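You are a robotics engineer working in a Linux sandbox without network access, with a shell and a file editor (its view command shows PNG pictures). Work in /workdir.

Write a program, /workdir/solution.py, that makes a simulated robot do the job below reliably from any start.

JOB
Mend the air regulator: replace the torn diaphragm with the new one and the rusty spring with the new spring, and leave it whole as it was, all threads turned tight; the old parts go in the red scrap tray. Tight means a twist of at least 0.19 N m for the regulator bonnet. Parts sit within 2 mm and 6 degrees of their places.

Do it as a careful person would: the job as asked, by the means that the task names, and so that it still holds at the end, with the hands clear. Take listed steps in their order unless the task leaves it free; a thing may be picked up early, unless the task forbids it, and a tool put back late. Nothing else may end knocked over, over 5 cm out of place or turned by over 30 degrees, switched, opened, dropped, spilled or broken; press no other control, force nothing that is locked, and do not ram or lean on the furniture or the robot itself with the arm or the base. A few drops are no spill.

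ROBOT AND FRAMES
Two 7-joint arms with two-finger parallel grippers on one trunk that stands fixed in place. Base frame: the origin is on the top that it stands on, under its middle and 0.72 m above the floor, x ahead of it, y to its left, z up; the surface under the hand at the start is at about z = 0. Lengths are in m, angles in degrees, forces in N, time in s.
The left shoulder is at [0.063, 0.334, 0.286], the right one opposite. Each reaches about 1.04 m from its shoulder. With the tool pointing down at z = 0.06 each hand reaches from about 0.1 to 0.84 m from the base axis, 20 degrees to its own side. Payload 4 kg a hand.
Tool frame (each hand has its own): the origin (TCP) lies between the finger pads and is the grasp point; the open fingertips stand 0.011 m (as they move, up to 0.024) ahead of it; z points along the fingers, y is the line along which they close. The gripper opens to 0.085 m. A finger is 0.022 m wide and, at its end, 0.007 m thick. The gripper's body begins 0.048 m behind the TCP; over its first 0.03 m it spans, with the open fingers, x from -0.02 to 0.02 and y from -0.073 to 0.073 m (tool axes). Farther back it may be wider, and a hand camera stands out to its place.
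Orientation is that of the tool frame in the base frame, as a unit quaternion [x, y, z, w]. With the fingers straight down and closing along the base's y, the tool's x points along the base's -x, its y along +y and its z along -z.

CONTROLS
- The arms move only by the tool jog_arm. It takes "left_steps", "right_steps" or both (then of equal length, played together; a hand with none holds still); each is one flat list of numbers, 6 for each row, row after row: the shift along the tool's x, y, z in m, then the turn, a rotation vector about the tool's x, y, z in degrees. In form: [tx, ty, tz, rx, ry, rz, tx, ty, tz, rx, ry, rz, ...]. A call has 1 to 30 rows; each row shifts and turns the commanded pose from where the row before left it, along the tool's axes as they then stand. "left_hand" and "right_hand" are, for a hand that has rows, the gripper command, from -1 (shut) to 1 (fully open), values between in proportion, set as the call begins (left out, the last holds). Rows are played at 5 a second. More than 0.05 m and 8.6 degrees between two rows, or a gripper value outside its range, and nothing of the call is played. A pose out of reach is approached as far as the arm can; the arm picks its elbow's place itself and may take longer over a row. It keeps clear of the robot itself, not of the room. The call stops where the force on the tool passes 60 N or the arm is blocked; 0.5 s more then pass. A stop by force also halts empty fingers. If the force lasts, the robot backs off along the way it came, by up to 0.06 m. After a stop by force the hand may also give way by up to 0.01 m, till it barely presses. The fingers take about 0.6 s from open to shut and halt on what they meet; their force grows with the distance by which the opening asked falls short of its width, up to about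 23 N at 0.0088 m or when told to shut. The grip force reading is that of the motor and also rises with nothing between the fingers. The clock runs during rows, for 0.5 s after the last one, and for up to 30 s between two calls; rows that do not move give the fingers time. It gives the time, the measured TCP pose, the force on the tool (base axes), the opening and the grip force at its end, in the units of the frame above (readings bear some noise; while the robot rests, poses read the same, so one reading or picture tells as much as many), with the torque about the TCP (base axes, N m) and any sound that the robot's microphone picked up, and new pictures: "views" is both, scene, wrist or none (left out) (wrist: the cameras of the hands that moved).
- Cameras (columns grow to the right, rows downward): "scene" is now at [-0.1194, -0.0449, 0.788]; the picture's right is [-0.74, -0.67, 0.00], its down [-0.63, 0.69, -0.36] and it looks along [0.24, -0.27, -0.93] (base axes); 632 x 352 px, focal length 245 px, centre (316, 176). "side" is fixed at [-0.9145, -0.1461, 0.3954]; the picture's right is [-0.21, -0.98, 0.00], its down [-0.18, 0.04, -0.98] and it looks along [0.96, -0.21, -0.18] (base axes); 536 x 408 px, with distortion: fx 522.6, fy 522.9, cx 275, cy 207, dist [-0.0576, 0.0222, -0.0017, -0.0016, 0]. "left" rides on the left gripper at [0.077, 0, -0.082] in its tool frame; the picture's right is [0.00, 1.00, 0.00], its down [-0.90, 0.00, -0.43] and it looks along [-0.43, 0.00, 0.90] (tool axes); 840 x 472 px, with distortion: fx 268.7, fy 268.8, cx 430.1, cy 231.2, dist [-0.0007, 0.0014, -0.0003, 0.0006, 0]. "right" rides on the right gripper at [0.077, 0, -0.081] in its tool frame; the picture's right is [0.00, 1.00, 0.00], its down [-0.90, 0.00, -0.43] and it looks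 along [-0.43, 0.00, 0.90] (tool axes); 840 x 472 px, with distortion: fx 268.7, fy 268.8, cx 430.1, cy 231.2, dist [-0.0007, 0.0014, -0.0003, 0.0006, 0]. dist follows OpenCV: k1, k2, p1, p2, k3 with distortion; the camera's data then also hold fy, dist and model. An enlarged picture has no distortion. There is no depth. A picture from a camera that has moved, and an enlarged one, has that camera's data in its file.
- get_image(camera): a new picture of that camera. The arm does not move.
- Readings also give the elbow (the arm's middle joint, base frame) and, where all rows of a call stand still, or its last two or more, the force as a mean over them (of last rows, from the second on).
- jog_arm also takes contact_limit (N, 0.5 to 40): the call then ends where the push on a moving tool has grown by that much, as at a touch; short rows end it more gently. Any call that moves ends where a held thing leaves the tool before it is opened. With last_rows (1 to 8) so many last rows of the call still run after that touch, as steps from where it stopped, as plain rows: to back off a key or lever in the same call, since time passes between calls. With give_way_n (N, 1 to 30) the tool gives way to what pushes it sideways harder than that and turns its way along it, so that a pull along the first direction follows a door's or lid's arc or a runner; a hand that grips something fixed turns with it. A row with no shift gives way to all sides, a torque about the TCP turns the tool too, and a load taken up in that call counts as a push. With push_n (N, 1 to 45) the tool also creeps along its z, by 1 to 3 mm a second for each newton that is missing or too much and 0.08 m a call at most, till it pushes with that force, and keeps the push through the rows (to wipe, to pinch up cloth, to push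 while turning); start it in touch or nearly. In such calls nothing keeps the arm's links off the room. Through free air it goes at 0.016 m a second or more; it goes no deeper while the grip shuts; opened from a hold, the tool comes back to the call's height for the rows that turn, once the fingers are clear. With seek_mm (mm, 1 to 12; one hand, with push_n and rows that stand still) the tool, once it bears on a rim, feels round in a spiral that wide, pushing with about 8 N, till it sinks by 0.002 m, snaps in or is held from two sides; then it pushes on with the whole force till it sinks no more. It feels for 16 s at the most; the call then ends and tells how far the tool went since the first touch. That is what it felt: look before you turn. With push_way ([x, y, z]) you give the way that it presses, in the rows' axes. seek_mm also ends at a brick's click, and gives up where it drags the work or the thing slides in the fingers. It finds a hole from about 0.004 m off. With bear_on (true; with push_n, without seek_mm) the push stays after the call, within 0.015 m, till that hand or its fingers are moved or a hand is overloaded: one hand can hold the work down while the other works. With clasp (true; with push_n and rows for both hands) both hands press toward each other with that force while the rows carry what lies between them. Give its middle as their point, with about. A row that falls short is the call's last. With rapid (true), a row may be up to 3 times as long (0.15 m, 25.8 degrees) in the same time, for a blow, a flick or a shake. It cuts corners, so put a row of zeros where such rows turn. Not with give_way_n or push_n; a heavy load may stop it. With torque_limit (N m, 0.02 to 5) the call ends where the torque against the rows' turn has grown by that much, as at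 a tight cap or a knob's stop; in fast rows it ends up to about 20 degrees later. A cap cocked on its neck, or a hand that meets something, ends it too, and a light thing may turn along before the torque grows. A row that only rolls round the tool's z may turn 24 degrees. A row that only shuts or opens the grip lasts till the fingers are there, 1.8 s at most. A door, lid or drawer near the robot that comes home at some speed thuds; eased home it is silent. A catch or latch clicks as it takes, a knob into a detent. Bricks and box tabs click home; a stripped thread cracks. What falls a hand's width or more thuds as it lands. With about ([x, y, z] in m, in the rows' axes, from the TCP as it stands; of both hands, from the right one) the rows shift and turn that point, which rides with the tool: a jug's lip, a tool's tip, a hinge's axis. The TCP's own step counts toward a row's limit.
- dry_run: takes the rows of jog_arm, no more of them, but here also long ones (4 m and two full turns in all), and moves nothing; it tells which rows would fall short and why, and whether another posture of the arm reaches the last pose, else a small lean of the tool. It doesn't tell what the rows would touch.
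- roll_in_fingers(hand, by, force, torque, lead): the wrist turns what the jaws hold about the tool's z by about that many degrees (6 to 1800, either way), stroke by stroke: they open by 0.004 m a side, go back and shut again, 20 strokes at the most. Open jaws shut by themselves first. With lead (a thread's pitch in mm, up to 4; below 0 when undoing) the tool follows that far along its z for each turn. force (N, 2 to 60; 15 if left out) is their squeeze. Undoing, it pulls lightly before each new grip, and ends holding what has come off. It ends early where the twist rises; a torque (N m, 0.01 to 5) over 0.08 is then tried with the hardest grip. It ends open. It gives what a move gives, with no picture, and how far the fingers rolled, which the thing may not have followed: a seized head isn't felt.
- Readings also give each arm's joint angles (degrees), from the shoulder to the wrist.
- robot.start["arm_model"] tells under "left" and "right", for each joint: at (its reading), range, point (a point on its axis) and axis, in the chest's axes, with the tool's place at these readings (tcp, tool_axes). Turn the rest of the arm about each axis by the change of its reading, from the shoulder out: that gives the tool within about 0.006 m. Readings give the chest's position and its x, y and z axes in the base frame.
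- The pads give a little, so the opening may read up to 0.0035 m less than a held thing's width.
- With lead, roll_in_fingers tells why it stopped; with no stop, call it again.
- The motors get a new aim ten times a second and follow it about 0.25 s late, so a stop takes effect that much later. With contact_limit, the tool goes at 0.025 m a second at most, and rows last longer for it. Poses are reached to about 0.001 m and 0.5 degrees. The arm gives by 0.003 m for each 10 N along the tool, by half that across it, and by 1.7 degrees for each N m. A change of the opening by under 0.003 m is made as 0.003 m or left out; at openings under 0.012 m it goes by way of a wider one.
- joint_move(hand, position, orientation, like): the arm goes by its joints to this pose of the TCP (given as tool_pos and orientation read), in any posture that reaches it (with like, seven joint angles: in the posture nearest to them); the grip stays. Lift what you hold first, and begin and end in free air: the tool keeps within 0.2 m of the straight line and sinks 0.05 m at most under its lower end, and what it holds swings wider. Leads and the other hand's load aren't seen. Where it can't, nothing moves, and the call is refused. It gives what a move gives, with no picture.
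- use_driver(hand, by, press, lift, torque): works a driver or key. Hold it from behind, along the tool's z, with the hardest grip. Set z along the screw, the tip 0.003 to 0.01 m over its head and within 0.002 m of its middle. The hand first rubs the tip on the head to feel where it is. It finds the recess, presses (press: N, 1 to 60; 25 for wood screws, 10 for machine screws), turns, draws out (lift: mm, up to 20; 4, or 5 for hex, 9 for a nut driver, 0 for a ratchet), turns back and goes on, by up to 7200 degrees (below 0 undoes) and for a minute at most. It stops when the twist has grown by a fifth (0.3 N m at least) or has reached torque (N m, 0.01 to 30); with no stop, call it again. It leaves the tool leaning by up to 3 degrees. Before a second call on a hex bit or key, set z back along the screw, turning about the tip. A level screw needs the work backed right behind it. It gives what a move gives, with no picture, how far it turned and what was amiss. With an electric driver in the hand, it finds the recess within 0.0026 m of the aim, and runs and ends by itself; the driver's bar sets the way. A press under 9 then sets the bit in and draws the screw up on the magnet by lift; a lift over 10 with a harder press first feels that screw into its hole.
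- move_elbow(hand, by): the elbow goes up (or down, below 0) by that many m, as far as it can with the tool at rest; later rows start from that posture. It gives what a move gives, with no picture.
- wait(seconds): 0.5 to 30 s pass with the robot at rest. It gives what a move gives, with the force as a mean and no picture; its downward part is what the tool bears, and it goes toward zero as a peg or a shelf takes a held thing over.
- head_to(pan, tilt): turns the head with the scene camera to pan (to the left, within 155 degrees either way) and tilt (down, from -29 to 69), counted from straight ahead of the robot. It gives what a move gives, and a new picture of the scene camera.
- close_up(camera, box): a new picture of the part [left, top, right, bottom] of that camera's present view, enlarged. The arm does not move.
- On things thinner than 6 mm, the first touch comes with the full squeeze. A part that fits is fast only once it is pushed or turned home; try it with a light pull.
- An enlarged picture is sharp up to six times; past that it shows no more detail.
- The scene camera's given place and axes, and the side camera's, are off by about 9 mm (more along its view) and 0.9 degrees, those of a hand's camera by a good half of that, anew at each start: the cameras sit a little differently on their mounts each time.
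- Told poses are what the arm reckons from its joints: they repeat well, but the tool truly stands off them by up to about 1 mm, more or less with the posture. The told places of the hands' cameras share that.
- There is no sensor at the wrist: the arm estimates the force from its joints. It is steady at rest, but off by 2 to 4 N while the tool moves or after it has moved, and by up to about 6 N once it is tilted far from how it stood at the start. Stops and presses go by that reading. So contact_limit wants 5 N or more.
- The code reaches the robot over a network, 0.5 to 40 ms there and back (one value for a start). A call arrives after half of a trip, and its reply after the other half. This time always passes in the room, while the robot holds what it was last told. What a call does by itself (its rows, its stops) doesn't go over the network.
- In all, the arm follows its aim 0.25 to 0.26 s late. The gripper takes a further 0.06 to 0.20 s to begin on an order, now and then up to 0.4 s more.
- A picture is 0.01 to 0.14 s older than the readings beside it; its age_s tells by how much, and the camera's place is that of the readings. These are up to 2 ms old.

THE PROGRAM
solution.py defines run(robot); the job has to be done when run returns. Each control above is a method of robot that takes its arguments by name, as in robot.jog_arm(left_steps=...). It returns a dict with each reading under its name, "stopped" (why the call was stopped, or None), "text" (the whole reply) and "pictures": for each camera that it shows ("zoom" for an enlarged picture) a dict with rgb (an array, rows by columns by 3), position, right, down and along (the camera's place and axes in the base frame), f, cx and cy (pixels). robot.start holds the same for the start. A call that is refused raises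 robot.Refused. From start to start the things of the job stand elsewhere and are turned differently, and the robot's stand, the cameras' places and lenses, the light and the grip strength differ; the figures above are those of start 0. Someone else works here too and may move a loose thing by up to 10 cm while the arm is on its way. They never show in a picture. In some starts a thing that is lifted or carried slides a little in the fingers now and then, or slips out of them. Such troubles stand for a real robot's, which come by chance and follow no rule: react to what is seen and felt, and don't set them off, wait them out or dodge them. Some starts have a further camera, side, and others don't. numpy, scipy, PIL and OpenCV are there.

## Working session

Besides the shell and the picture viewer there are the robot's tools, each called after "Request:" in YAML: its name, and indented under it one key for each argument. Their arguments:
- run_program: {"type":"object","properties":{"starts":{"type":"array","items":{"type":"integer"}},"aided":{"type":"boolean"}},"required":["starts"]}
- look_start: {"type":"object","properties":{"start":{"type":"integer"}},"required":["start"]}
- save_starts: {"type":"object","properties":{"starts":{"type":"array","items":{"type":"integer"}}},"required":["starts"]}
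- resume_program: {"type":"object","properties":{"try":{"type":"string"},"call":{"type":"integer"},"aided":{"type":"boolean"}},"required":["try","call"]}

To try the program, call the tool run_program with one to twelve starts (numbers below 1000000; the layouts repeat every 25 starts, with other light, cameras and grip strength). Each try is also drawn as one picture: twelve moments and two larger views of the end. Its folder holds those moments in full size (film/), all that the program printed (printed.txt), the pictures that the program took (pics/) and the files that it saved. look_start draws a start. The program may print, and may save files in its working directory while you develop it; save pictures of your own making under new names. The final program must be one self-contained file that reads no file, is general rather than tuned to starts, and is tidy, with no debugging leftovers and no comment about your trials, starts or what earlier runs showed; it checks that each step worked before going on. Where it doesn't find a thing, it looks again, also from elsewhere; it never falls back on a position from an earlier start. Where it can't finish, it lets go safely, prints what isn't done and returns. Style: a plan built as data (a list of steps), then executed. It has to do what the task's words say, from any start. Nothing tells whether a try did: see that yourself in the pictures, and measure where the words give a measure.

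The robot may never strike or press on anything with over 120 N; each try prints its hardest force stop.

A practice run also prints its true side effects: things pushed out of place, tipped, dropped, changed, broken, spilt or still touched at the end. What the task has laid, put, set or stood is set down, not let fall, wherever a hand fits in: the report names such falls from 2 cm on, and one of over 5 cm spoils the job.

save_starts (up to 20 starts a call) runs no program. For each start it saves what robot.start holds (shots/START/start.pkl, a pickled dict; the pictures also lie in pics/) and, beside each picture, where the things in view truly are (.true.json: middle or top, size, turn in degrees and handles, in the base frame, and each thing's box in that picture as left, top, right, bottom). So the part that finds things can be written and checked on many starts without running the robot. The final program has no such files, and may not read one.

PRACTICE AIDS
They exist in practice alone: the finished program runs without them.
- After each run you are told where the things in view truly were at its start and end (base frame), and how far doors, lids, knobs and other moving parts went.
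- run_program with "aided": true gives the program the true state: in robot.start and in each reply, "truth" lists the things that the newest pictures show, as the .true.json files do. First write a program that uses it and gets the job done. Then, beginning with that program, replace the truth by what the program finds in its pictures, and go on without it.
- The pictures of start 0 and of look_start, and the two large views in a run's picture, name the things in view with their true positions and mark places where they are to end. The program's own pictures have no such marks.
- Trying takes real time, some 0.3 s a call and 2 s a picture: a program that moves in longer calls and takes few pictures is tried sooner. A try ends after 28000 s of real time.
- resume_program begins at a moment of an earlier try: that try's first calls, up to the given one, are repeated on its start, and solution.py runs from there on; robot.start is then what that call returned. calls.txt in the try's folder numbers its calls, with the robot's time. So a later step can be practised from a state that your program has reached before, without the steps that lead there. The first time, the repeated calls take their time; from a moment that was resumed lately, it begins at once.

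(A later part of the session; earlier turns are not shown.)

```bash
cd /workdir && cat src/60_job.py
```

```text
# --------------------------------------------------------------------------- the job

SURE = 0.22
GUARD = 10
HOME_GAP = 0.0025


class Mechanic:
    """The steps of the job. Each checks its result, raises Trouble if that is wrong, and can then be begun again."""

    def __init__(self, robot):
        self.robot = robot
        self.arms = [Arm(robot, "left"), Arm(robot, "right")]
        self.room = Room(self.arms)
        self.places = self.room.places
        self.astray, self.false_leads = set(), {}
        self.bare = np.zeros((0, 3))
        self.threaded = THREAD_TURN

    # ---- looking

    def calibrate_cameras(self):
        for arm in self.arms:
            if arm.calibrate() < 0.4:
                raise Trouble(f"the {arm.hand} camera does not show its fingers clearly")

    def map_bench(self):
        """Turns the head until it has seen the regulator and the leaflet, round which the arms have to steer."""
        for pan in (0, -40, 40, -90, 90):
            data = self.robot.head_to(pan=pan, tilt=69)["pictures"]["scene"]
            self.survey(Picture(data, told_pose(data)))
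            if REGULATOR in self.places and LEAFLET in self.places:
                break
        if REGULATOR not in self.places:
            raise Trouble("the regulator is not to be seen")
        self.room.bound(self.bare)

    def survey(self, picture):
        unseen = picture.covered_by(self.room.robot_balls(), 0.003)
        self.bare = np.vstack([self.bare, picture.ground[bare_bench(picture, unseen)]])
        if len(self.bare):
            unseen |= ~picture.area_of(self.bare)
            for fixture, find in ((TRAY, find_tray), (REGULATOR, find_board), (LEAFLET, find_leaflet)):
                pose = self.places.get(fixture) or find(picture, unseen)
                if pose:
                    self.places[fixture] = pose
                    unseen |= self.area_of(picture, fixture, 0.01) | (fixture is REGULATOR and self.fittings_in(picture, 0.02))

    def area_of(self, picture, thing, slack):
        if isinstance(thing, Part):
            return picture.area_of(self.places[thing].outer(thing.shape.bounds(slack)))
        rim = thing.outline(slack)
        return picture.area_of(self.places[thing].outer(np.vstack([rim, at_height(rim, 0)])))

    def fittings_in(self, picture, slack):
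        return np.any([picture.area_of(self.places[REGULATOR].outer(vec(0, y) + np.vstack([rectangle(*size[:2], z, slack) for z in (0.012, size[2])])))
                       for y, size in REGULATOR_BOXES], axis=0)

    def unknown_in(self, picture, part):
        """The pixels on the bench, the board and the tray's floor that show something besides the things already placed."""
        covered = picture.covered_by(self.room.robot_balls(), 0.01) | self.fittings_in(picture, 0.001)
        for thing in self.places.keys() - FLOORS.keys() - {part}:
            covered |= self.area_of(picture, thing, thing.margin)
        mask = ((picture.foreign > 0.5) | (picture.blueness > 0.32)) & (depth_inside(self.room.bench, picture.ground) > -0.02)
        for fixture in FLOORS.keys() & self.places.keys():
            mask &= ~self.area_of(picture, fixture, fixture.margin)
            if part in self.astray:
                mask |= picture.odd_in(picture.area_of(self.places[fixture].outer(rectangle(*FLOORS[fixture], -0.004))) & ~covered)
        return mask & ~covered

    def search(self, thing, points, weights, recognise):
        """Looks from ever new places at the points where a thing may be, until it is recognised."""
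        for _ in range(6):
            arm, posture, quality = self.room.lookout(points, weights, {thing})
            self.room.travel(arm, posture)
            if recognise(arm, arm.glance()):
                return
            weights = weights * (1 - 0.9 * quality)
        raise Trouble(f"the {thing.name} is not to be seen")

    def bench_spots(self, near, reach):
        spots = near + grid(*[np.arange(-reach, reach, 0.02)] * 2, [0])
        return spots[(norm(spots - near) < reach) & (depth_inside(self.room.bench, spots) > 0)]

    def locate_regulator(self):
        """Measures the board and the bonnet, and corrects what the head camera saw by the difference."""
        rough = self.places[REGULATOR]

        def recognise(arm, picture):
            board = find_board(picture, picture.covered_by(self.room.robot_balls(), 0) | (norm(picture.ground - rough.pos) > 0.16))
            bonnet = board and self.measure(arm, BONNET, Guess(board.raised(BONNET.shape.seat), spread_of([0.003, 0.006, 0.0005])))
            if not bonnet:
                return False
            shift = board.pos - rough.pos
            self.places.update({thing: Pose(pose.pos + shift, pose.rot) for thing, pose in self.places.items()})
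            self.places[REGULATOR] = board.spun(180 * (board.inner(bonnet.pos)[1] > 0))
            self.bare = self.bare + shift
            self.room.bound(self.bare)
            for part in (NECK, TORN_DIAPHRAGM, RUSTY_SPRING, BUTTON, BONNET):
                self.places[part] = Pose(at_height(bonnet.pos, part.shape.seat))
            return True

        points = rough.outer(np.vstack([REGULATOR.outline(0.02), rectangle(0.06, 0.06, 0.1)]))
        self.search(REGULATOR, points, np.ones(len(points)), recognise)

    def locate_tray(self):
        def recognise(arm, picture):
            unseen = picture.covered_by(self.room.robot_balls(), 0)
            tray = find_tray(picture, unseen)
            if tray:
                self.places[TRAY] = tray
            return tray and sample((~unseen).astype(np.float32), picture.project(tray.outer(TRAY.outline(0)))).mean() > 0.8

        if TRAY in self.places:
            points = self.places[TRAY].outer(TRAY.outline(0.02))
        else:
            points = self.bench_spots(self.places[REGULATOR].pos, 0.5)
        self.search(TRAY, points, np.ones(len(points)), recognise)

    def ground(self, point):
        """The point set down on the bench, the board or the tray's floor."""
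        return at_height(point, sum(size[2] for fixture, size in FLOORS.items() if fixture in self.places
                                    and box_distance(at_height(self.places[fixture].inner(point), 0), *size) < 0))

    def guesses_at(self, view, pixel, part, rests, doubt):
        """The ways in which a part may lie behind a pixel."""
        for rest in rests:
            lying = part.shape.lying(rest)
            height = lying.outer(UP * part.shape.middle)[2]
            level = self.ground(view.lift(pixel, height))[2]
            spot = Pose(at_height(view.lift(pixel, level + height), level))
            for bearing in range(0, 360, 30) if rest % 180 else [0]:
                yield Guess(spot.spun(bearing).then(lying), spread_of([0.004, 0.004, 0.0003], spin=10 * bool(rest % 180)), doubt)

    def locate(self, part):
        """Finds a loose part near its last place. Astray, it may have fallen over.

        A faint likeness, or one where a close look has just found nothing, counts only after some other views.
        """
        last, false_lead = self.places.get(part), self.false_leads.pop(part, None)
        rests, doubts = (part.shape.rests, [0.1, 0.08, 0.06]) if part in self.astray else ([0], [])
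        near = at_height((last or self.places[REGULATOR]).pos, 0)

        def recognise(arm, picture):
            pixels = blobs(picture, self.unknown_in(picture, part))
            gaps, doubt = norm(picture.lift(pixels) - near), doubts.pop(0) if doubts else 0.04
            groups = [list(self.guesses_at(picture, pixels[i], part, rests, doubt)) for i in np.argsort(gaps)[:6] if gaps[i] < 0.45]
            if last and NECK in self.stack(last):
                groups.insert(0, [Guess(self.seat(part).raised(0.002), spread_of([0.002, 0.002, 0.003], (5, 5)), 0.05)])
            for guesses in groups:
                pose = self.measure(arm, part, *guesses)
                if pose and not (doubts and false_lead and norm(pose.pos - false_lead.pos) < 0.015):
                    self.places[part] = pose
                    self.astray.discard(part)
                    return True
            return False

        points = self.bench_spots(near, 0.35) + 0.025 * UP
        points = points[self.room.distance(points, {part}) > 0.005]
        self.search(part, points, np.exp(-(norm(points - near) / (0.1 if last else 0.2)) ** 2), recognise)

    def measure(self, arm, part, *guesses):
        """The pose of a part near one of the guesses, as the hand's camera sees it, or None."""
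        picture = arm.close_up(np.vstack([pose.outer(part.shape.bounds(0.003 + 2 * spread[:2].max())) for pose, spread, _ in guesses]))
        eye, others = picture.camera.pos, self.places | ({arm.held: arm.load()} if arm.held else {})
        others = {other: pose for other, pose in others.items() if isinstance(other, Part) and other not in self.astray | {part}
                  and norm(pose.pos - guesses[0].pose.pos) < 0.1}

        def hidden(points):
            return np.any([arm.hides(eye, points)] + [behind_solid(pose.inner(eye), pose.inner(points), other.shape.encloses)
                                                      for other, pose in others.items()], axis=0)

        pose, support = max((measure(picture, part.shape, guess, hidden) for guess in guesses), key=lambda fit: fit[1])
        return pose if support > SURE else None

    def confirm(self, arm, part, pose):
        """Measures a part where it should rest; if it is not there, it has gone astray."""
        spread = spread_of([0.002, 0.002, 0.0005], spin=4 * bool(part.shape.rest_of(pose) % 180))
        found = self.measure(arm, part, Guess(pose, spread))
        self.places[part] = found or pose
        if not found:
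            self.astray.add(part)
            self.false_leads[part] = pose
        return found

    def review(self, arm, part):
        """Raises Trouble if a fallen part is seen from close by to lie otherwise than it seemed from afar."""
        view, seemed = arm.view(arm.pose), self.places[part]
        others = self.guesses_at(view, view.project(seemed.outer(UP * part.shape.middle)), part, part.shape.rests, 0.05)
        pose = self.measure(arm, part, Guess(seemed, spread_of([0.002, 0.002, 0.0005], spin=4)), *others)
        if pose and pose.rot[:, 2] @ seemed.rot[:, 2] < 0.7:
            self.places[part] = pose
            raise Trouble(f"the {part.name} lies otherwise than it seemed")

    def measure_load(self, arm):
        """Learns how the part now sits in the fingers, through which it may have slid; tells whether it was seen."""
        slide = (arm.held.shape.height - arm.held.shape.tip) / 3
        guess = arm.load().raised(-slide)
        pose = self.measure(arm, arm.held, Guess(guess, spread_of([0, 0.0004, slide], (0.5, 2))),
                            Guess(guess, spread_of([0.003, 0.0005, slide], (0.5, 8)), 0.05))
        if pose:
            arm.grasp = arm.grasp._replace(pose=pose.inverse().then(arm.pose))
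        return bool(pose)

    # ---- places

    def holder(self, part):
        return next((arm for arm in self.arms if arm.held is part), None)

    def whereabouts(self, part):
        """The pose of a part; one that has gone astray is looked for first."""
        if part in self.astray:
            self.locate(part)
        return self.holder(part).load() if self.holder(part) else self.places[part]

    def stack(self, place):
        """The parts that stand on top of each other at a place."""
        return {thing for thing, pose in self.places.items() if isinstance(thing, Part) and norm((pose.pos - place.pos)[:2]) < 0.008}

    def seat(self, part):
        unthreaded = np.clip(THREAD_TURN - self.threaded, 0, THREAD_TURN) * (part is BONNET)
        return Pose(at_height(self.places[NECK].pos, part.shape.seat + unthreaded / 360 * THREAD_PITCH))

    def level_site(self, part, points, costs):
        """A site at points of a level. A part that has fallen over may go down there at a tilt, the less the better."""
        fallen = part.shape.rest_of(self.whereabouts(part))
        tilts = [rest for rest in part.shape.rests if rest <= fallen] + [part.shape.teeter] * bool(fallen)
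        best = np.argsort(costs)[:480 if fallen else 240:5 * len(tilts)] if len(points) > 50 else np.argsort(costs)
        if not len(best):
            raise Trouble(f"there is no room for the {part.name}")
        sites = [Site(part, [Pose(point).then(part.shape.lying(tilt)) for point in points[best]], {part},
                      costs[best, None] - costs.min() + tilt / 40) for tilt in tilts]
        return Site(part, [spot for site in sites for spot in site.spots], {part},
                    np.vstack([site.costs + self.awkwardness(site) for site in sites]), slack=0.012 * bool(fallen))

    def awkwardness(self, site):
        """For each spot and yaw, how hard it would be to take the part up from there so as to right it."""
        rest = site.part.shape.rest_of(site.spots[0])
        marks = np.ones(len(site.spots) * len(site.yaws))
        if rest:
            grasp = next(site.part.shape.side_grasps(rest))
            marks = np.max([self.room.stations(arm, grasp, site._replace(costs=0))[0] for arm in self.arms], axis=0)
        return np.maximum(1.2 - 3 * marks, 0).reshape(len(site.spots), -1)

    def free_site(self, part):
        """On the bare bench near the regulator, well away from everything."""
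        middle, robot = at_height(self.places[NECK].pos, 0), self.room.robot_balls()
        points = self.bench_spots(middle, 0.4)
        room = np.min([self.room.distance(points + 0.01 * UP, {part}), (cdist(points, robot[:, :3]) - robot[:, 3]).min(1),
                       depth_inside(self.room.bench, points)], axis=0) - part.shape.radius
        free = (cdist(points, self.bare[::5]).min(1) < 0.015) & (room > 0.015)
        return self.level_site(part, points[free], (norm(points - middle) + np.maximum(0.07 - room, 0) / 0.06)[free])

    def tray_site(self, part):
        points = self.places[TRAY].outer(grid((-0.02, 0, 0.02), (-0.04, -0.02, 0, 0.02, 0.04), [TRAY_FLOOR]))
        room = self.room.distance(points + 0.005 * UP, {part}) - part.shape.radius
        return self.level_site(part, points[room > 0.008], np.maximum(0.025 - room[room > 0.008], 0) / 0.03)

    # ---- handling

    def choose(self, part, onward=None, sweeps=(0,)):
        """The station at which to take a part, such that the same grasp serves for the site where it goes next."""
        place = part.shape.settled(self.whereabouts(part))
        rest, best, best_mark = part.shape.rest_of(place), None, 0
        site = Site(part, [place], self.stack(place) | {part}, sweeps=sweeps)
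        if rest % 180:
            nudges = grid((0, -15, 15), (0, -10, 10, -20, 20))
            site = site._replace(spots=[part.shape.nudged(place, *nudge) for nudge in nudges], costs=abs(nudges) @ [[0.05], [0.025]], yaws=(0,))
        options = [self.room.station(arm, grasp, site) for arm in self.arms
                   for grasp in (part.shape.side_grasps(rest) if rest else part.shape.top_grasps())]
        for station in sorted(options, key=lambda station: -station.mark * station.grasp.liking):
            if station.mark * station.grasp.liking > best_mark:
                mark = min(station.mark, self.room.station(station.arm, station.grasp, onward).mark if onward else 1)
                if mark * station.grasp.liking > best_mark:
                    best, best_mark = station, mark * station.grasp.liking
        if not best:
            self.astray.add(part)
            raise Trouble(f"no hand can get at the {part.name}")
        return best

    def approach(self, station):
        self.room.travel(station.arm, station.posture, station.spot.then(station.grasp.pose).raised(station.site.part.shape.hover))
        station.arm.settle()

    def take(self, station):
        """Comes down on a part and shuts the fingers on it."""
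        arm, grasp, part = station.arm, station.grasp, station.site.part
        arm.open_to(grasp.width + APPROACH_GAP)
        self.approach(station)
        if part.shape.rest_of(station.spot):
            self.review(arm, part)
        turned = part.shape.settled(self.places[part]).inverse().then(station.spot)
        if not self.confirm(arm, part, self.places[part]):
            raise Trouble(f"the {part.name} is not where it was")
        place = part.shape.settled(self.places[part]).then(turned)
        goal = place.then(grasp.pose)
        arm.glide(goal.raised(part.shape.hover * 0.8))
        if arm.glide(goal, step=0.005, contact_limit=GUARD):
            raise Trouble(f"the fingers met something over the {part.name}")
        arm.open_to(0)
        if not arm.spans(grasp):
            self.astray.add(part)
            raise Trouble(f"the fingers missed the {part.name}")
        centred = place.pos - arm.pose.inner(place.outer(UP * part.shape.waist))[1] * arm.pose.rot[:, 1]
        arm.grasp = Grasp(Pose(centred, place.rot).inverse().then(arm.pose), arm.width)

    def lift(self, arm, part):
        """Raises a gripped part; tells whether it came free."""
        start, arm.held = arm.aim, part
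        if arm.glide(start.raised(0.012), step=0.002, contact_limit=7):
            arm.held = None
            arm.glide(start)
            return False
        del self.places[part]
        arm.glide(start.raised(part.shape.hover), step=0.005)
        arm.settle()
        self.measure_load(arm)
        self.rise(arm)
        return True

    def rise(self, arm):
        """Goes straight up until the fingers and their load are clear of everything."""
        for _ in range(6):
            if self.room.spare(arm, arm.q[None], arm.in_tool())[0, -2 * FINGER_BALLS:].min() < 0.005:
                arm.glide(arm.aim.raised(0.015))

    def bring(self, site):
        """Carries a part over its site; it is taken first if need be."""
        part = site.part
        if not self.holder(part):
            station = self.choose(part, site)
            self.take(station)
            if not self.lift(station.arm, part):
                raise Trouble(f"the {part.name} sticks")
        arm = self.holder(part)
        for _ in range(3):
            station = self.room.station(arm, arm.grasp, site)
            if station.mark <= 0:
                break
            self.approach(station)
            self.measure_load(arm)
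            change = station.grasp.pose.inverse().then(arm.grasp.pose)
            if norm(change.pos) < 0.006 and tilt_of(change) < 6:
                return station
        raise Trouble(f"the hand cannot bring the {part.name} to its place")

    def lower(self, arm, spot, entry):
        """Feels the held part down towards a spot, slowly over the last stretch."""
        goal = spot.then(arm.grasp.pose)
        arm.glide(goal.raised(arm.held.shape.hover * 0.9))
        if not arm.glide(goal.raised(entry + 0.006), step=0.005, contact_limit=GUARD):
            goal = Pose(goal.pos + at_height(goal.pos - arm.pose.pos, 0) / 2, goal.rot)
            arm.glide(goal.raised(entry + 0.003))
            arm.glide(goal.raised(-0.004), step=0.001, contact_limit=5)

    def height_over(self, arm, spot):
        return (arm.load().pos - spot.pos)[2]

    def release(self, arm, part):
        self.places[part] = arm.load()
        arm.open_to(arm.width + APPROACH_GAP)
        arm.glide(arm.aim.raised(part.shape.hover))
        arm.settle()

    def set_down(self, station):
        """Lets a part go on a level. If it touches early, it has slid in the fingers or something is in the way."""
        arm, spot, (part, *_, slack) = station.arm, station.spot, station.site
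        self.lower(arm, spot, slack)
        if self.height_over(arm, spot) > slack + 0.004 and self.measure_load(arm) and self.height_over(arm, spot) > slack + 0.004:
            self.bare = self.bare[norm(self.bare - spot.pos) > 0.06]
            raise Trouble(f"something is in the way under the {part.name}")
        self.release(arm, part)
        if part.shape.rest_of(spot) == round(tilt_of(spot), 1):
            self.confirm(arm, part, spot)
        else:
            self.astray.add(part)

    def put_on_bench(self, part):
        self.set_down(self.bring(self.free_site(part)))

    def in_regulator(self, part):
        return not self.holder(part) and NECK in self.stack(self.whereabouts(part))

    def lay_aside(self, part):
        if self.holder(part) or self.in_regulator(part):
            self.put_on_bench(part)
        self.whereabouts(part)

    def in_tray(self, part):
        middle = self.places[TRAY].inner(self.places[part].outer(UP * part.shape.middle))
        return box_distance(middle, *TRAY_SIZE) < 0

    def scrap(self, part):
        self.whereabouts(part)
        if self.holder(part) or not self.in_tray(part):
            station = self.bring(self.tray_site(part))
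            picture = station.arm.glance()
            ring = picture.project(self.ground(station.spot.pos) + circle(part.shape.radius + 0.004, 0, 24))
            if (sample(picture.redness, ring) > 0.6).mean() < 0.4:
                self.locate_tray()
                station = self.bring(self.tray_site(part))
            self.set_down(station)

    def seat_seen(self, arm, part):
        """The seat of a part, going by where the hand's camera sees the regulator's neck."""
        neck = self.measure(arm, NECK, Guess(self.seat(NECK), spread_of([0.0015, 0.0015, 0.0007]))) or self.seat(NECK)
        self.places[NECK] = Pose(at_height(neck.pos, NECK.shape.seat))
        return self.seat(part).raised(neck.pos[2] - NECK.shape.seat)

    def set_on(self, part, base):
        """Brings a part down on its base in the regulator, feeling for its place if it catches on a rim."""
        site = Site(part, [self.seat(part)], self.stack(self.places[NECK]) | {part})
        for _ in range(3):
            station = self.bring(site)
            arm, under = station.arm, self.seat_seen(station.arm, base)
            under = base is not NECK and self.measure(arm, base, Guess(under, spread_of([0.0006, 0.0006, 0.0002]))) or under
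            spot = Pose(under.pos + self.seat(part).pos - self.seat(base).pos, station.spot.rot)
            self.lower(arm, spot, part.shape.entry)
            if HOME_GAP < self.height_over(arm, spot) < part.shape.entry + 0.003:
                arm.feel_home()
            if self.height_over(arm, spot) < HOME_GAP:
                return arm
            arm.glide(arm.aim.raised(part.shape.hover - self.height_over(arm, spot)))
            self.measure_load(arm)
            self.rise(arm)
        raise Trouble(f"the {part.name} does not go home")

    def check_seat(self, arm, part):
        """Raises Trouble unless the part is seen to sit in its place in the regulator."""
        pose = self.measure(arm, part, Guess(self.places[part], spread_of([0.001, 0.001, 0.0012], (1.5, 1.5))))
        if not pose:
            self.astray.add(part)
            raise Trouble(f"the {part.name} is not seen in its place")
        off = pose.pos - (self.seat(part) if part is BONNET else self.seat_seen(arm, part)).pos
        if abs(off).max() > 0.0025 or tilt_of(pose) > 5:
            self.places[part] = pose
            raise Trouble(f"the {part.name} sits askew")
        self.places[part] = Pose(pose.pos)

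    def fit(self, part, base):
        for _ in range(6):
            if part.shape.rest_of(self.whereabouts(part)) == 0:
                arm = self.set_on(part, base)
                self.release(arm, part)
                return self.check_seat(arm, part)
            self.put_on_bench(part)
        raise Trouble(f"the {part.name} cannot be stood up")

    # ---- the thread

    def angle(self, station):
        return wrap(heading(station.arm.aim) - heading(station.spot.then(station.grasp.pose)))

    def turn_to(self, station, angle, lead=0.0, **limits):
        """Turns the hand about the bonnet to an angle within the station's sweep, rising by the lead for a full turn."""
        arm, degrees = station.arm, angle - self.angle(station)
        if abs(degrees) > 1:
            arm.twist(arm.aim.then(arm.grasp.pose.inverse()).pos, degrees, degrees / 360 * lead, **limits)

    def open_at(self, station, angle):
        station.arm.open_to(station.grasp.width + APPROACH_GAP)
        self.turn_to(station, angle)

    def grip_at(self, station, angle):
        self.open_at(station, angle)
        station.arm.open_to(0)
        if not station.arm.spans(station.grasp):
            raise Trouble("the fingers missed the bonnet")

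    def stroke(self, station, sense, **limits):
        """Turns the bonnet along its thread from a new grip, outward for a sense of 1, inward for -1; tells how far."""
        start, end = sorted((0, station.sweep))[::sense]
        self.grip_at(station, start)
        self.turn_to(station, end, THREAD_PITCH, **limits)
        turned = abs(self.angle(station) - start)
        self.threaded = min(self.threaded - sense * turned, THREAD_TURN)
        self.places[BONNET] = self.seat(BONNET)
        return turned

    def unscrew(self):
        if not self.in_regulator(BONNET):
            return
        station = self.choose(BONNET, sweeps=SWEEPS)
        self.take(station)
        for _ in range(2 * THREAD_TURN // int(abs(station.sweep))):
            if self.threaded < -STROKE:
                self.grip_at(station, 0)
                if self.lift(station.arm, BONNET):
                    return
            self.stroke(station, 1)
        raise Trouble("the bonnet does not come off")

    def tighten(self):
        """The torque reading is rough, so the thread's end has to stop several strokes running before it is believed."""
        if not self.in_regulator(BONNET):
            self.fit(BONNET, NECK)
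        station = self.choose(BONNET, sweeps=SWEEPS)
        self.take(station)
        self.threaded, stops = max(self.threaded, 0), 0
        for _ in range(2 * THREAD_TURN // int(abs(station.sweep))):
            turned = self.stroke(station, -1, torque_limit=0.3)
            stops = stops + 1 if turned < STROKE / 3 and self.threaded > THREAD_TURN - STROKE else 0
            if stops == 3:
                self.turn_to(station, self.angle(station) - 8, step=2)
                self.open_at(station, 0)
                station.arm.glide(station.arm.aim.raised(BONNET.shape.hover))
                station.arm.settle()
                return self.check_seat(station.arm, BONNET)
        self.get_clear()
        self.unscrew()
        raise Trouble("the bonnet does not come tight")

    # ---- getting clear

    def make_room(self):
        self.room.choose_homes()

    def withdraw(self):
        for arm in sorted(self.arms, key=lambda arm: (arm.q == arm.home).all()):
            self.room.park(arm)

    def take_stock(self, arm):
        """A part that the fingers still have, or have caught again, counts as held; any other has gone astray below."""
        part, arm.held = arm.held, None
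        arm.settle()
        if arm.width > 0.002:
            arm.held, arm.grasp = part, arm.grasp._replace(width=arm.width)
            self.places.pop(part, None)
            self.measure_load(arm)
        else:
            below = self.ground(arm.load().pos)
            self.places[part] = self.seat(part) if norm((below - self.places[NECK].pos)[:2]) < 0.03 else Pose(below)
            self.astray.add(part)

    def get_clear(self):
        """After a trouble: leaves both hands empty and clear of things."""
        for arm in self.arms:
            if arm.held:
                self.take_stock(arm)
            if arm.shut and not arm.held:
                arm.open_to(arm.grasp.width + APPROACH_GAP if arm.grasp else FULL_OPENING)
            if self.room.walls:
                self.rise(arm)
            if arm.held:
                self.put_on_bench(arm.held)


PLAN = [
    ("calibrate the hand cameras", Mechanic.calibrate_cameras),
    ("map the bench", Mechanic.map_bench),
    ("locate the regulator", Mechanic.locate_regulator),
    ("locate the scrap tray", Mechanic.locate_tray),
    ("locate the new diaphragm", Mechanic.locate, NEW_DIAPHRAGM),
    ("locate the new spring", Mechanic.locate, NEW_SPRING),
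    ("choose where the idle arm waits", Mechanic.make_room),
    ("unscrew the bonnet", Mechanic.unscrew),
    ("lay the bonnet aside", Mechanic.lay_aside, BONNET),
    ("lay the spring button aside", Mechanic.lay_aside, BUTTON),
    ("scrap the rusty spring", Mechanic.scrap, RUSTY_SPRING),
    ("scrap the torn diaphragm", Mechanic.scrap, TORN_DIAPHRAGM),
    ("fit the new diaphragm", Mechanic.fit, NEW_DIAPHRAGM, NECK),
    ("fit the new spring", Mechanic.fit, NEW_SPRING, NEW_DIAPHRAGM),
    ("put the spring button back", Mechanic.fit, BUTTON, NEW_SPRING),
    ("put the bonnet back", Mechanic.fit, BONNET, NECK),
    ("screw the bonnet tight", Mechanic.tighten),
    ("take the hands away", Mechanic.withdraw),
]
ATTEMPTS = 6


def attempt(mechanic, words, step, *arguments):
    """Tries a step several times; tells whether it worked."""
    for count in range(ATTEMPTS):
        try:
            if count:
                mechanic.get_clear()
            step(mechanic, *arguments)
            print(f"Done: {words}.")
            return True
        except (Trouble, mechanic.robot.Refused) as trouble:
            print(f"Trouble while trying to {words}: {trouble}.")
    return False


def run(robot):
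    mechanic = Mechanic(robot)
    for index, step in enumerate(PLAN):
        if not attempt(mechanic, *step):
            attempt(mechanic, "let go safely", Mechanic.get_clear)
            attempt(mechanic, *PLAN[-1])
            print("Not done: " + "; ".join(words for words, *_ in PLAN[index:]) + ".")
            return
```

```bash
cd /workdir && cat src/00_head.py src/50_arm.py
```

```text
"""Mend the air regulator: swap its torn diaphragm and rusty spring for the new ones.

The head camera maps the bench. Each hand camera is calibrated on its own fingers and then measures
parts and seats by their outlines. Every move is first rehearsed on a ball model of the robot.
Lengths are in metres, angles in degrees unless they are rotation vectors.
"""
from dataclasses import dataclass
from functools import cached_property
from typing import Callable, NamedTuple

import cv2
import numpy as np
from scipy.sparse.csgraph import dijkstra
from scipy.spatial import ConvexHull
from scipy.spatial.distance import cdist
from scipy.spatial.transform import Rotation

FULL_OPENING = 0.085
TRAY_SIZE = (0.13, 0.17, 0.03)
TRAY_FLOOR = 0.004
LEAFLET_SIZE = (0.42, 0.153, 0.263)
BOARD_SIZE = (0.17, 0.11, 0.012)
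# The block, its fittings and the gauge: how far each lies along the board's y, and its size.
REGULATOR_BOXES = ((-0.006, (0.056, 0.056, 0.056)), (-0.006, (0.142, 0.024, 0.047)), (0.03, (0.042, 0.05, 0.054)))
THREAD_PITCH = 0.0015
THREAD_TURN = 1080
STROKE = 96
SWEEPS = (STROKE, -STROKE, 60, -60)
APPROACH_GAP = 0.01
SWING_SPEED = 19.0
BARRED = 1000.0
ALL_ROUND = range(0, 360, 10)


class Trouble(Exception):
    """A step went wrong; it may be tried again after a fresh look."""
# --------------------------------------------------------------------------- the arms

class Arm:
    """One arm with its hand and camera. `aim` is the commanded pose, `pose` the measured one."""

    def __init__(self, robot, hand):
        self.robot, self.hand = robot, hand
        self.chain = Chain(robot.start, hand)
        self.held, self.grasp, self.shut = None, None, False
        self.note(robot.start)
        self.home, self.aim, self.dead_ends = self.q, self.pose, []
        self.lens = robot.start["pictures"][hand]
        self.camera = self.pose.inverse().then(told_pose(self.lens))

    def note(self, reply):
        """Takes in the readings of a reply; tells why the call was stopped, if it was."""
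        position, orientation, angles, self.width = (reply[f"{self.hand}_{name}"] for name in (
            "tool_pos", "orientation", "joint angles", "width"))
        self.pose, self.q = Pose(np.array(position), Rotation.from_quat(orientation).as_matrix()), np.array(angles)
        if self.held and ("held thing" in str(reply["stopped"]) or not self.spans(self.grasp)):
            self.aim = self.pose
            raise Trouble(f"the {self.held.name} slipped in the fingers")
        return reply["stopped"]

    def in_tool(self):
        """The balls of the hand and, after them, of what it holds."""
        balls = hand_balls(self.width)
        return np.vstack([balls, self.held.shape.balls(self.grasp.pose.inverse())]) if self.held else balls

    def balls(self, q):
        return self.chain.balls(q, self.in_tool())

    def follow(self, path, count, **limits):
        """Plays a path, a function from 0..1 to poses, in so many rows; tells whether something stopped the tool."""
        rows = []
        for goal in zip(*path(np.linspace(0, 1, count + 1)[1:])):
            way = self.aim.inverse().then(Pose(*goal))
            row = np.r_[way.pos.round(4), Rotation.from_matrix(way.rot).as_rotvec(degrees=True).round(2)]
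            self.aim = self.aim.changed(np.r_[row[:3], np.radians(row[3:])])
            rows += row.tolist()
        stopped = self.note(self.robot.jog_arm(**{f"{self.hand}_steps": rows}, **limits))
        if stopped and "contact_limit" not in limits:
            self.aim = self.pose
        elif stopped:
            poses = path(np.linspace(0, 1, 500))
            self.aim = poses.at((norm(poses.pos - self.pose.pos) + 0.03 * norm(poses.rot - self.pose.rot).sum(1)).argmin())
        if norm(self.aim.pos - self.pose.pos) > 0.008:
            self.aim = self.pose
            raise Trouble(f"the {self.hand} arm did not follow")
        return bool(stopped)

    def glide(self, goal, step=0.01, **limits):
        start = self.aim
        shift, rotvec = goal.pos - start.pos, Rotation.from_matrix(start.rot.T @ goal.rot).as_rotvec()
        count = int(np.clip(np.ceil(max(norm(shift) / step, norm(rotvec) / 0.1)), 1, 30))
        return self.follow(lambda t: Pose(start.pos + shift * t[:, None], start.rot @ turn(rotvec * t[:, None])), count, **limits)

    def twist(self, axis, degrees, rise=0.0, step=8.0, **limits):
        """Turns the tool about an upright axis, anticlockwise as seen from above."""
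        start = Pose(self.aim.pos - axis, self.aim.rot)
        return self.follow(lambda t: Pose(axis + UP * rise * t[:, None], about_z(degrees * t)).then(start),
                           int(np.clip(np.ceil(abs(degrees) / step), 1, 30)), **limits)

    def swing(self, q, goal=None):
        """By the joints to a posture, or to the pose that this posture stands for; in halves if the whole is refused."""
        aim = goal or self.chain.pose(q)
        try:
            stopped = self.note(self.robot.joint_move(hand=self.hand, position=aim.pos.tolist(), like=q.tolist(),
                                                      orientation=Rotation.from_matrix(aim.rot).as_quat().tolist()))
        except self.robot.Refused:
            if abs(q - self.q).max() < 10:
                raise
            self.swing((self.q + q) / 2)
            return self.swing(q, goal)
        self.aim = self.pose if stopped else aim
        if stopped:
            raise Trouble(f"the {self.hand} arm was stopped on its way")

    def feel_home(self):
        """Presses down and feels round in a small spiral until the held part sinks."""
        self.note(self.robot.jog_arm(**{f"{self.hand}_steps": [0] * 60}, push_n=8, seek_mm=3, push_way=(-self.pose.rot[2]).tolist()))
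        self.aim = self.pose

    def open_to(self, width):
        self.held, self.shut = None, width == 0
        self.note(self.robot.jog_arm(**{f"{self.hand}_steps": [0] * 6, f"{self.hand}_hand": 2 * width / FULL_OPENING - 1}))

    def settle(self):
        self.note(self.robot.wait(seconds=0.5))

    def load(self):
        """The pose of the part that the hand holds."""
        return self.pose.then(self.grasp.pose.inverse())

    def spans(self, grasp):
        return abs(self.width - grasp.width) < 0.003

    def hides(self, eye, points):
        return behind_solid(self.pose.inner(eye), self.pose.inner(points), lambda p: finger_distance(p, self.width) < 0)

    def view(self, pose):
        return View(self.lens, pose.then(self.camera))

    def glance(self):
        return Picture(self.robot.get_image(camera=self.hand)["pictures"][self.hand], self.pose.then(self.camera))

    def close_up(self, points):
        box = self.view(self.pose).box_around(points)
        return Picture(self.robot.close_up(camera=self.hand, box=box)["pictures"]["zoom"], self.pose.then(self.camera))

    def calibrate(self):
        """Learns from the look of its own fingers how the camera truly sits on the hand."""
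        self.open_to(0.05)
        self.settle()
        edges, spread = finger_edges(self.width), spread_of([0.005, 0.005, 0.007], (0.35, 0.35), 0.35)
        picture = self.close_up(self.pose.outer(grid((-0.02, 0.025), (-0.05, 0.05), (-0.03, 0.035))))
        change, support = fit_edges(picture, edges, self.pose, spread, 30000)
        self.camera = Pose(np.zeros(3)).changed(change).inverse().then(self.camera)
        return support


class Site(NamedTuple):
    """Where a hand is wanted with a part."""
    part: Part
    spots: list                 # poses of the part to choose from
    ignore: set                 # what the hand may come close to there
    costs: np.ndarray = 0.0     # how unwelcome each spot (row) is at each yaw (column)
    yaws: tuple = ALL_ROUND     # by how much a spot may be turned about the vertical
    sweeps: tuple = (0,)        # by one of these angles the hand has to be free to turn there
    slack: float = 0.0          # the part may be let go this far above the spot


class Station(NamedTuple):
    """A way for an arm to work at a site; it is free if its mark is above zero. The posture hovers over the spot."""
    mark: float
    arm: Arm
    grasp: Grasp
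    site: Site
    spot: Pose
    sweep: float
    posture: np.ndarray


class Room:
    """Where everything has been seen to stand, and which moves that leaves free."""

    def __init__(self, arms):
        self.arms, self.places = arms, {}
        self.bench = self.walls = None
        self.random = np.random.default_rng(0)
        balls = np.vstack([arm.balls(arm.q) for arm in arms])
        self.known_free = balls[:, :3] + circle(balls[:, 3] + 0.04, 0, 8)

    def bound(self, bench):
        """The arms are kept over the bench and within the space that they took up at the start."""
        self.bench = ConvexHull(bench[:, :2])
        self.walls = ConvexHull(np.vstack([bench, *self.known_free])[:, :2])

    def robot_balls(self):
        return np.vstack([MAST] + [arm.balls(arm.q) for arm in self.arms])

    def distance(self, points, ignore=()):
        """How far points lie outside the room left for the things."""
        return np.min([points[..., 2] * 0 + 1] + [thing.distance(pose.inner(points)) - thing.margin
                                                  for thing, pose in self.places.items() if thing not in ignore], axis=0)

    def spare(self, arm, q, in_tool, ignore=()):
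        """For each posture and moving ball, its distance from anything it must not touch; the other arm is at home."""
        balls = arm.chain.balls(q, in_tool)
        link = np.r_[arm.chain.link, np.full(len(in_tool), 7)]
        centres, radii = balls[:, link > 1, :3], balls[0, link > 1, 3]
        robot = np.vstack([MAST] + [other.balls(other.home) for other in self.arms if other is not arm])
        to_robot = (cdist(centres.reshape(-1, 3), robot[:, :3]) - robot[:, 3]).min(1).reshape(centres.shape[:2])
        own = balls[:, None, link < 3]
        to_own = np.where(link[link > 1, None] > link[link < 3] + 2, norm(centres[:, :, None] - own[..., :3]) - own[..., 3], 1)
        return np.min([np.minimum(to_robot, to_own.min(2)) - 0.01, centres[..., 2], depth_inside(self.walls, centres),
                       self.distance(centres, ignore)], axis=0) - radii

    def stations(self, arm, grasp, site):
        """The marks, spots, sweeps and postures of all the ways for an arm to come down on a site with a grasp."""
        which, yaws, sweeps = grid(np.arange(len(site.spots)), site.yaws, site.sweeps).T
        pos, rot = Pose(*map(np.array, zip(*site.spots))).at(which)
        spots, hover = Pose(pos, about_z(yaws) @ rot), site.part.shape.hover
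        postures, reached = arm.chain.posture(spots.then(grasp.pose).raised(hover))
        marks = np.where(reached, np.minimum(arm.chain.spare_angle(postures) / 15, 1), -9)
        in_tool, q = hand_balls(grasp.width + APPROACH_GAP), postures.copy()
        for height, turned in [(hover, 0), (hover / 2, 0), (site.slack, 0)] + [(0, i / 8) for i in range(1, 9) if sweeps.any()]:
            free = np.flatnonzero(marks > 0)
            if len(free):
                goal = spots.at(free).spun(turned * sweeps[free]).then(grasp.pose).raised(height)
                for _ in range(3):
                    q[free], error = arm.chain.step(q[free], goal)
                spare = self.spare(arm, q[free], in_tool, site.ignore)
                spare[:, -FINGER_BALLS:] = 5 * spare[:, -FINGER_BALLS:] + 0.01
                marks[free] = np.min([marks[free], spare.min(1) / 0.02, arm.chain.spare_angle(q[free]) / 15, 2 - error / 1e-3], axis=0)
        costs = np.broadcast_to(site.costs, (len(site.spots), len(site.yaws))).repeat(len(site.sweeps))
        costs = (costs + (abs(sweeps).max() - abs(sweeps)) / 20 + abs(postures - arm.q).max(1) / 1000
                 + sum(abs(postures - q)[:, :6].max(1) < 40 for q in arm.dead_ends))
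        return np.maximum(marks, 0) * np.exp(-costs), spots, sweeps, postures

    def station(self, arm, grasp, site):
        marks, spots, sweeps, postures = self.stations(arm, grasp, site)
        best = marks.argmax()
        return Station(marks[best], arm, grasp, site, spots.at(best), sweeps[best], postures[best])

    def lookouts(self, arm, middle, count):
        """Free postures with the hand well above the bench around a point."""
        x, y, z, yaw, lean = self.random.uniform((-0.25, -0.3, 0.13, 0, -35), (0.3, 0.3, 0.45, 360, 35), (count, 5)).T
        q, reached = arm.chain.posture(Pose(vec(x + middle[0], y + middle[1], z), tool_frame(yaw, lean)))
        q = q[reached & (arm.chain.spare_angle(q) > 0)]
        return q[self.spare(arm, q, arm.in_tool()).min(1) > 0.025]

    def lookout(self, points, weights, ignore):
        """The arm and posture whose camera sees most of the points, and how well it sees each."""
        options = []
        for arm in self.arms:
            other = np.vstack([MAST] + [other.balls(other.home) for other in self.arms if other is not arm])
            postures = np.vstack([arm.q, self.lookouts(arm, np.average(points, 0, weights), 300)])
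            for q, pose, balls in zip(postures, zip(*arm.chain.pose(postures)), arm.balls(postures)):
                view = arm.view(Pose(*pose))
                eye = view.camera.pos
                quality = (view.shows(points, 30) * np.clip((unit(eye - points)[:, 2] - 0.55) / 0.3, 0, 1)
                           * np.clip((0.6 - norm(eye - points)) / 0.2, 0, 1))
                if quality @ weights > 0.3 * max([mark for mark, *_ in options], default=0):
                    seen = np.flatnonzero(quality)
                    quality[seen] *= ~(behind_balls(eye, points[seen], np.vstack([other, balls]))
                                       | behind_solid(eye, points[seen], lambda p: self.distance(p[:, ::3], ignore) < 0, 0.004))
                    options.append((quality @ weights * (1 if (q == arm.q).all() else 0.9 - abs(q - arm.q).max() / 2000), arm, q, quality))
        if not options:
            raise Trouble("no hand can bring its camera near enough")
        return max(options, key=lambda option: option[0])[1:]

    def choose_homes(self):
        """Takes each arm to a posture to wait in, easy to get to and far from where the other one has to reach."""
        for arm, other in (self.arms, self.arms[::-1]):
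            goals = np.array([at_height(pose.pos, 0) for thing, pose in self.places.items() if thing is not LEAFLET])
            work = np.vstack([*np.linspace(goals, goals + 0.45 * UP, 6), *np.linspace(goals + 0.45 * UP, other.chain.shoulder, 6)])
            postures = np.vstack([arm.home, self.lookouts(arm, arm.chain.shoulder + vec(0.25, 0), 1500)])
            centres = arm.balls(postures)[:, np.count_nonzero(arm.chain.link < 2):, :3]
            gaps = cdist(centres.reshape(-1, 3), work).min(1).reshape(len(postures), -1)
            crowding = np.exp(-gaps / 0.08).sum(1) + np.exp(-self.spare(arm, postures, arm.in_tool()).min(1) / 0.04) * 5
            ranked = postures[(crowding + abs(postures - arm.q).max(1) / 300).argsort()]
            self.travel(arm, next((q for q in ranked if self.toll(arm, arm.home, q, 0.002) < BARRED), arm.home))
            arm.home = arm.q

    def toll(self, arm, start, end, least):
        """What a swing costs beyond its time: much if it is barred, a little where it passes close to things."""
        q = np.linspace(start, end, int(abs(end - start)[:6].max() + abs(end - start)[6] / 4) + 2)
        if self.spare(arm, q[::8], arm.in_tool()).min() < least:
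            return BARRED
        spare, tool = self.spare(arm, q, arm.in_tool()).min(1), arm.chain.pose(q).pos
        strays = norm(tool - np.linspace(tool[0], tool[-1], len(q))).max() > 0.15 or tool[:, 2].min() < tool[[0, -1], 2].min() - 0.035
        return BARRED if strays or spare.min() < least else 30 * np.maximum(0.025 - spare, 0).sum()

    def route(self, arm, start, goal):
        """The postures, if any, through which the arm can swing: quickly, with room to spare, and low when it carries."""
        ends = lifted = np.array([start, goal])
        poses = arm.chain.pose(ends)
        near = [*(ends + self.random.normal(size=(40, 1, 7)) * [8, 8, 5, 10, 15, 15, 25])]
        for height in np.arange(0.04, 0.21, 0.04):
            for _ in range(3):
                lifted, _ = arm.chain.step(lifted, poses.raised(height))
            near.append(lifted)
        near = np.vstack(near)
        near = near[(arm.chain.spare_angle(near) > -3) & (self.spare(arm, near, arm.in_tool()).min(1) > 0.005)]
        nodes = np.vstack([ends, near, self.lookouts(arm, poses.pos.mean(0), 500)])
        least = min(self.spare(arm, ends, arm.in_tool()).min() - 0.001, 0.002)
        fall = arm.chain.pose(nodes).pos[:, 2] * bool(arm.held)
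        costs = cdist(nodes, nodes, "chebyshev") / SWING_SPEED * (1 + 10 * (fall ** 2 + fall[:, None] ** 2)) + 1.5
        checked, best = {}, (BARRED, [])
        for count in range(2000):
            lengths, before = dijkstra(costs, indices=0, return_predecessors=True)
            if lengths[1] >= best[0] * (1 - count / 400 * (best[0] < BARRED)):
                break
            path = [1]
            while path[0]:
                path.insert(0, before[path[0]])
            legs = list(zip(path, path[1:]))
            for leg in set(legs) - checked.keys():
                checked[leg] = self.toll(arm, *nodes[[*leg]], least)
                costs[leg] += checked[leg]
            best = min(best, (sum(costs[leg] for leg in legs), list(nodes[path[1:]])), key=lambda route: route[0])
        return best[1]

    def go(self, arm, posture, pose=None):
        """Swings to a posture, by way of home if there is no shorter way."""
        if not pose and abs(arm.q - posture).max() < 2:
            return
        for stops in ([arm.q, posture], [arm.q, arm.home, posture]):
            routes = [self.route(arm, *ends) for ends in zip(stops, stops[1:])]
            if all(routes):
                for q in sum(routes, [])[:-1]:
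                    arm.swing(q)
                return arm.swing(posture, pose)
        arm.dead_ends.append(posture)
        raise Trouble(f"the {arm.hand} arm has no free way")

    def park(self, arm):
        self.go(arm, arm.home)
        arm.home = arm.q

    def travel(self, arm, posture, pose=None):
        """Sends the other arm home and this one to a posture."""
        self.park(next(other for other in self.arms if other is not arm))
        self.go(arm, posture, pose)
```

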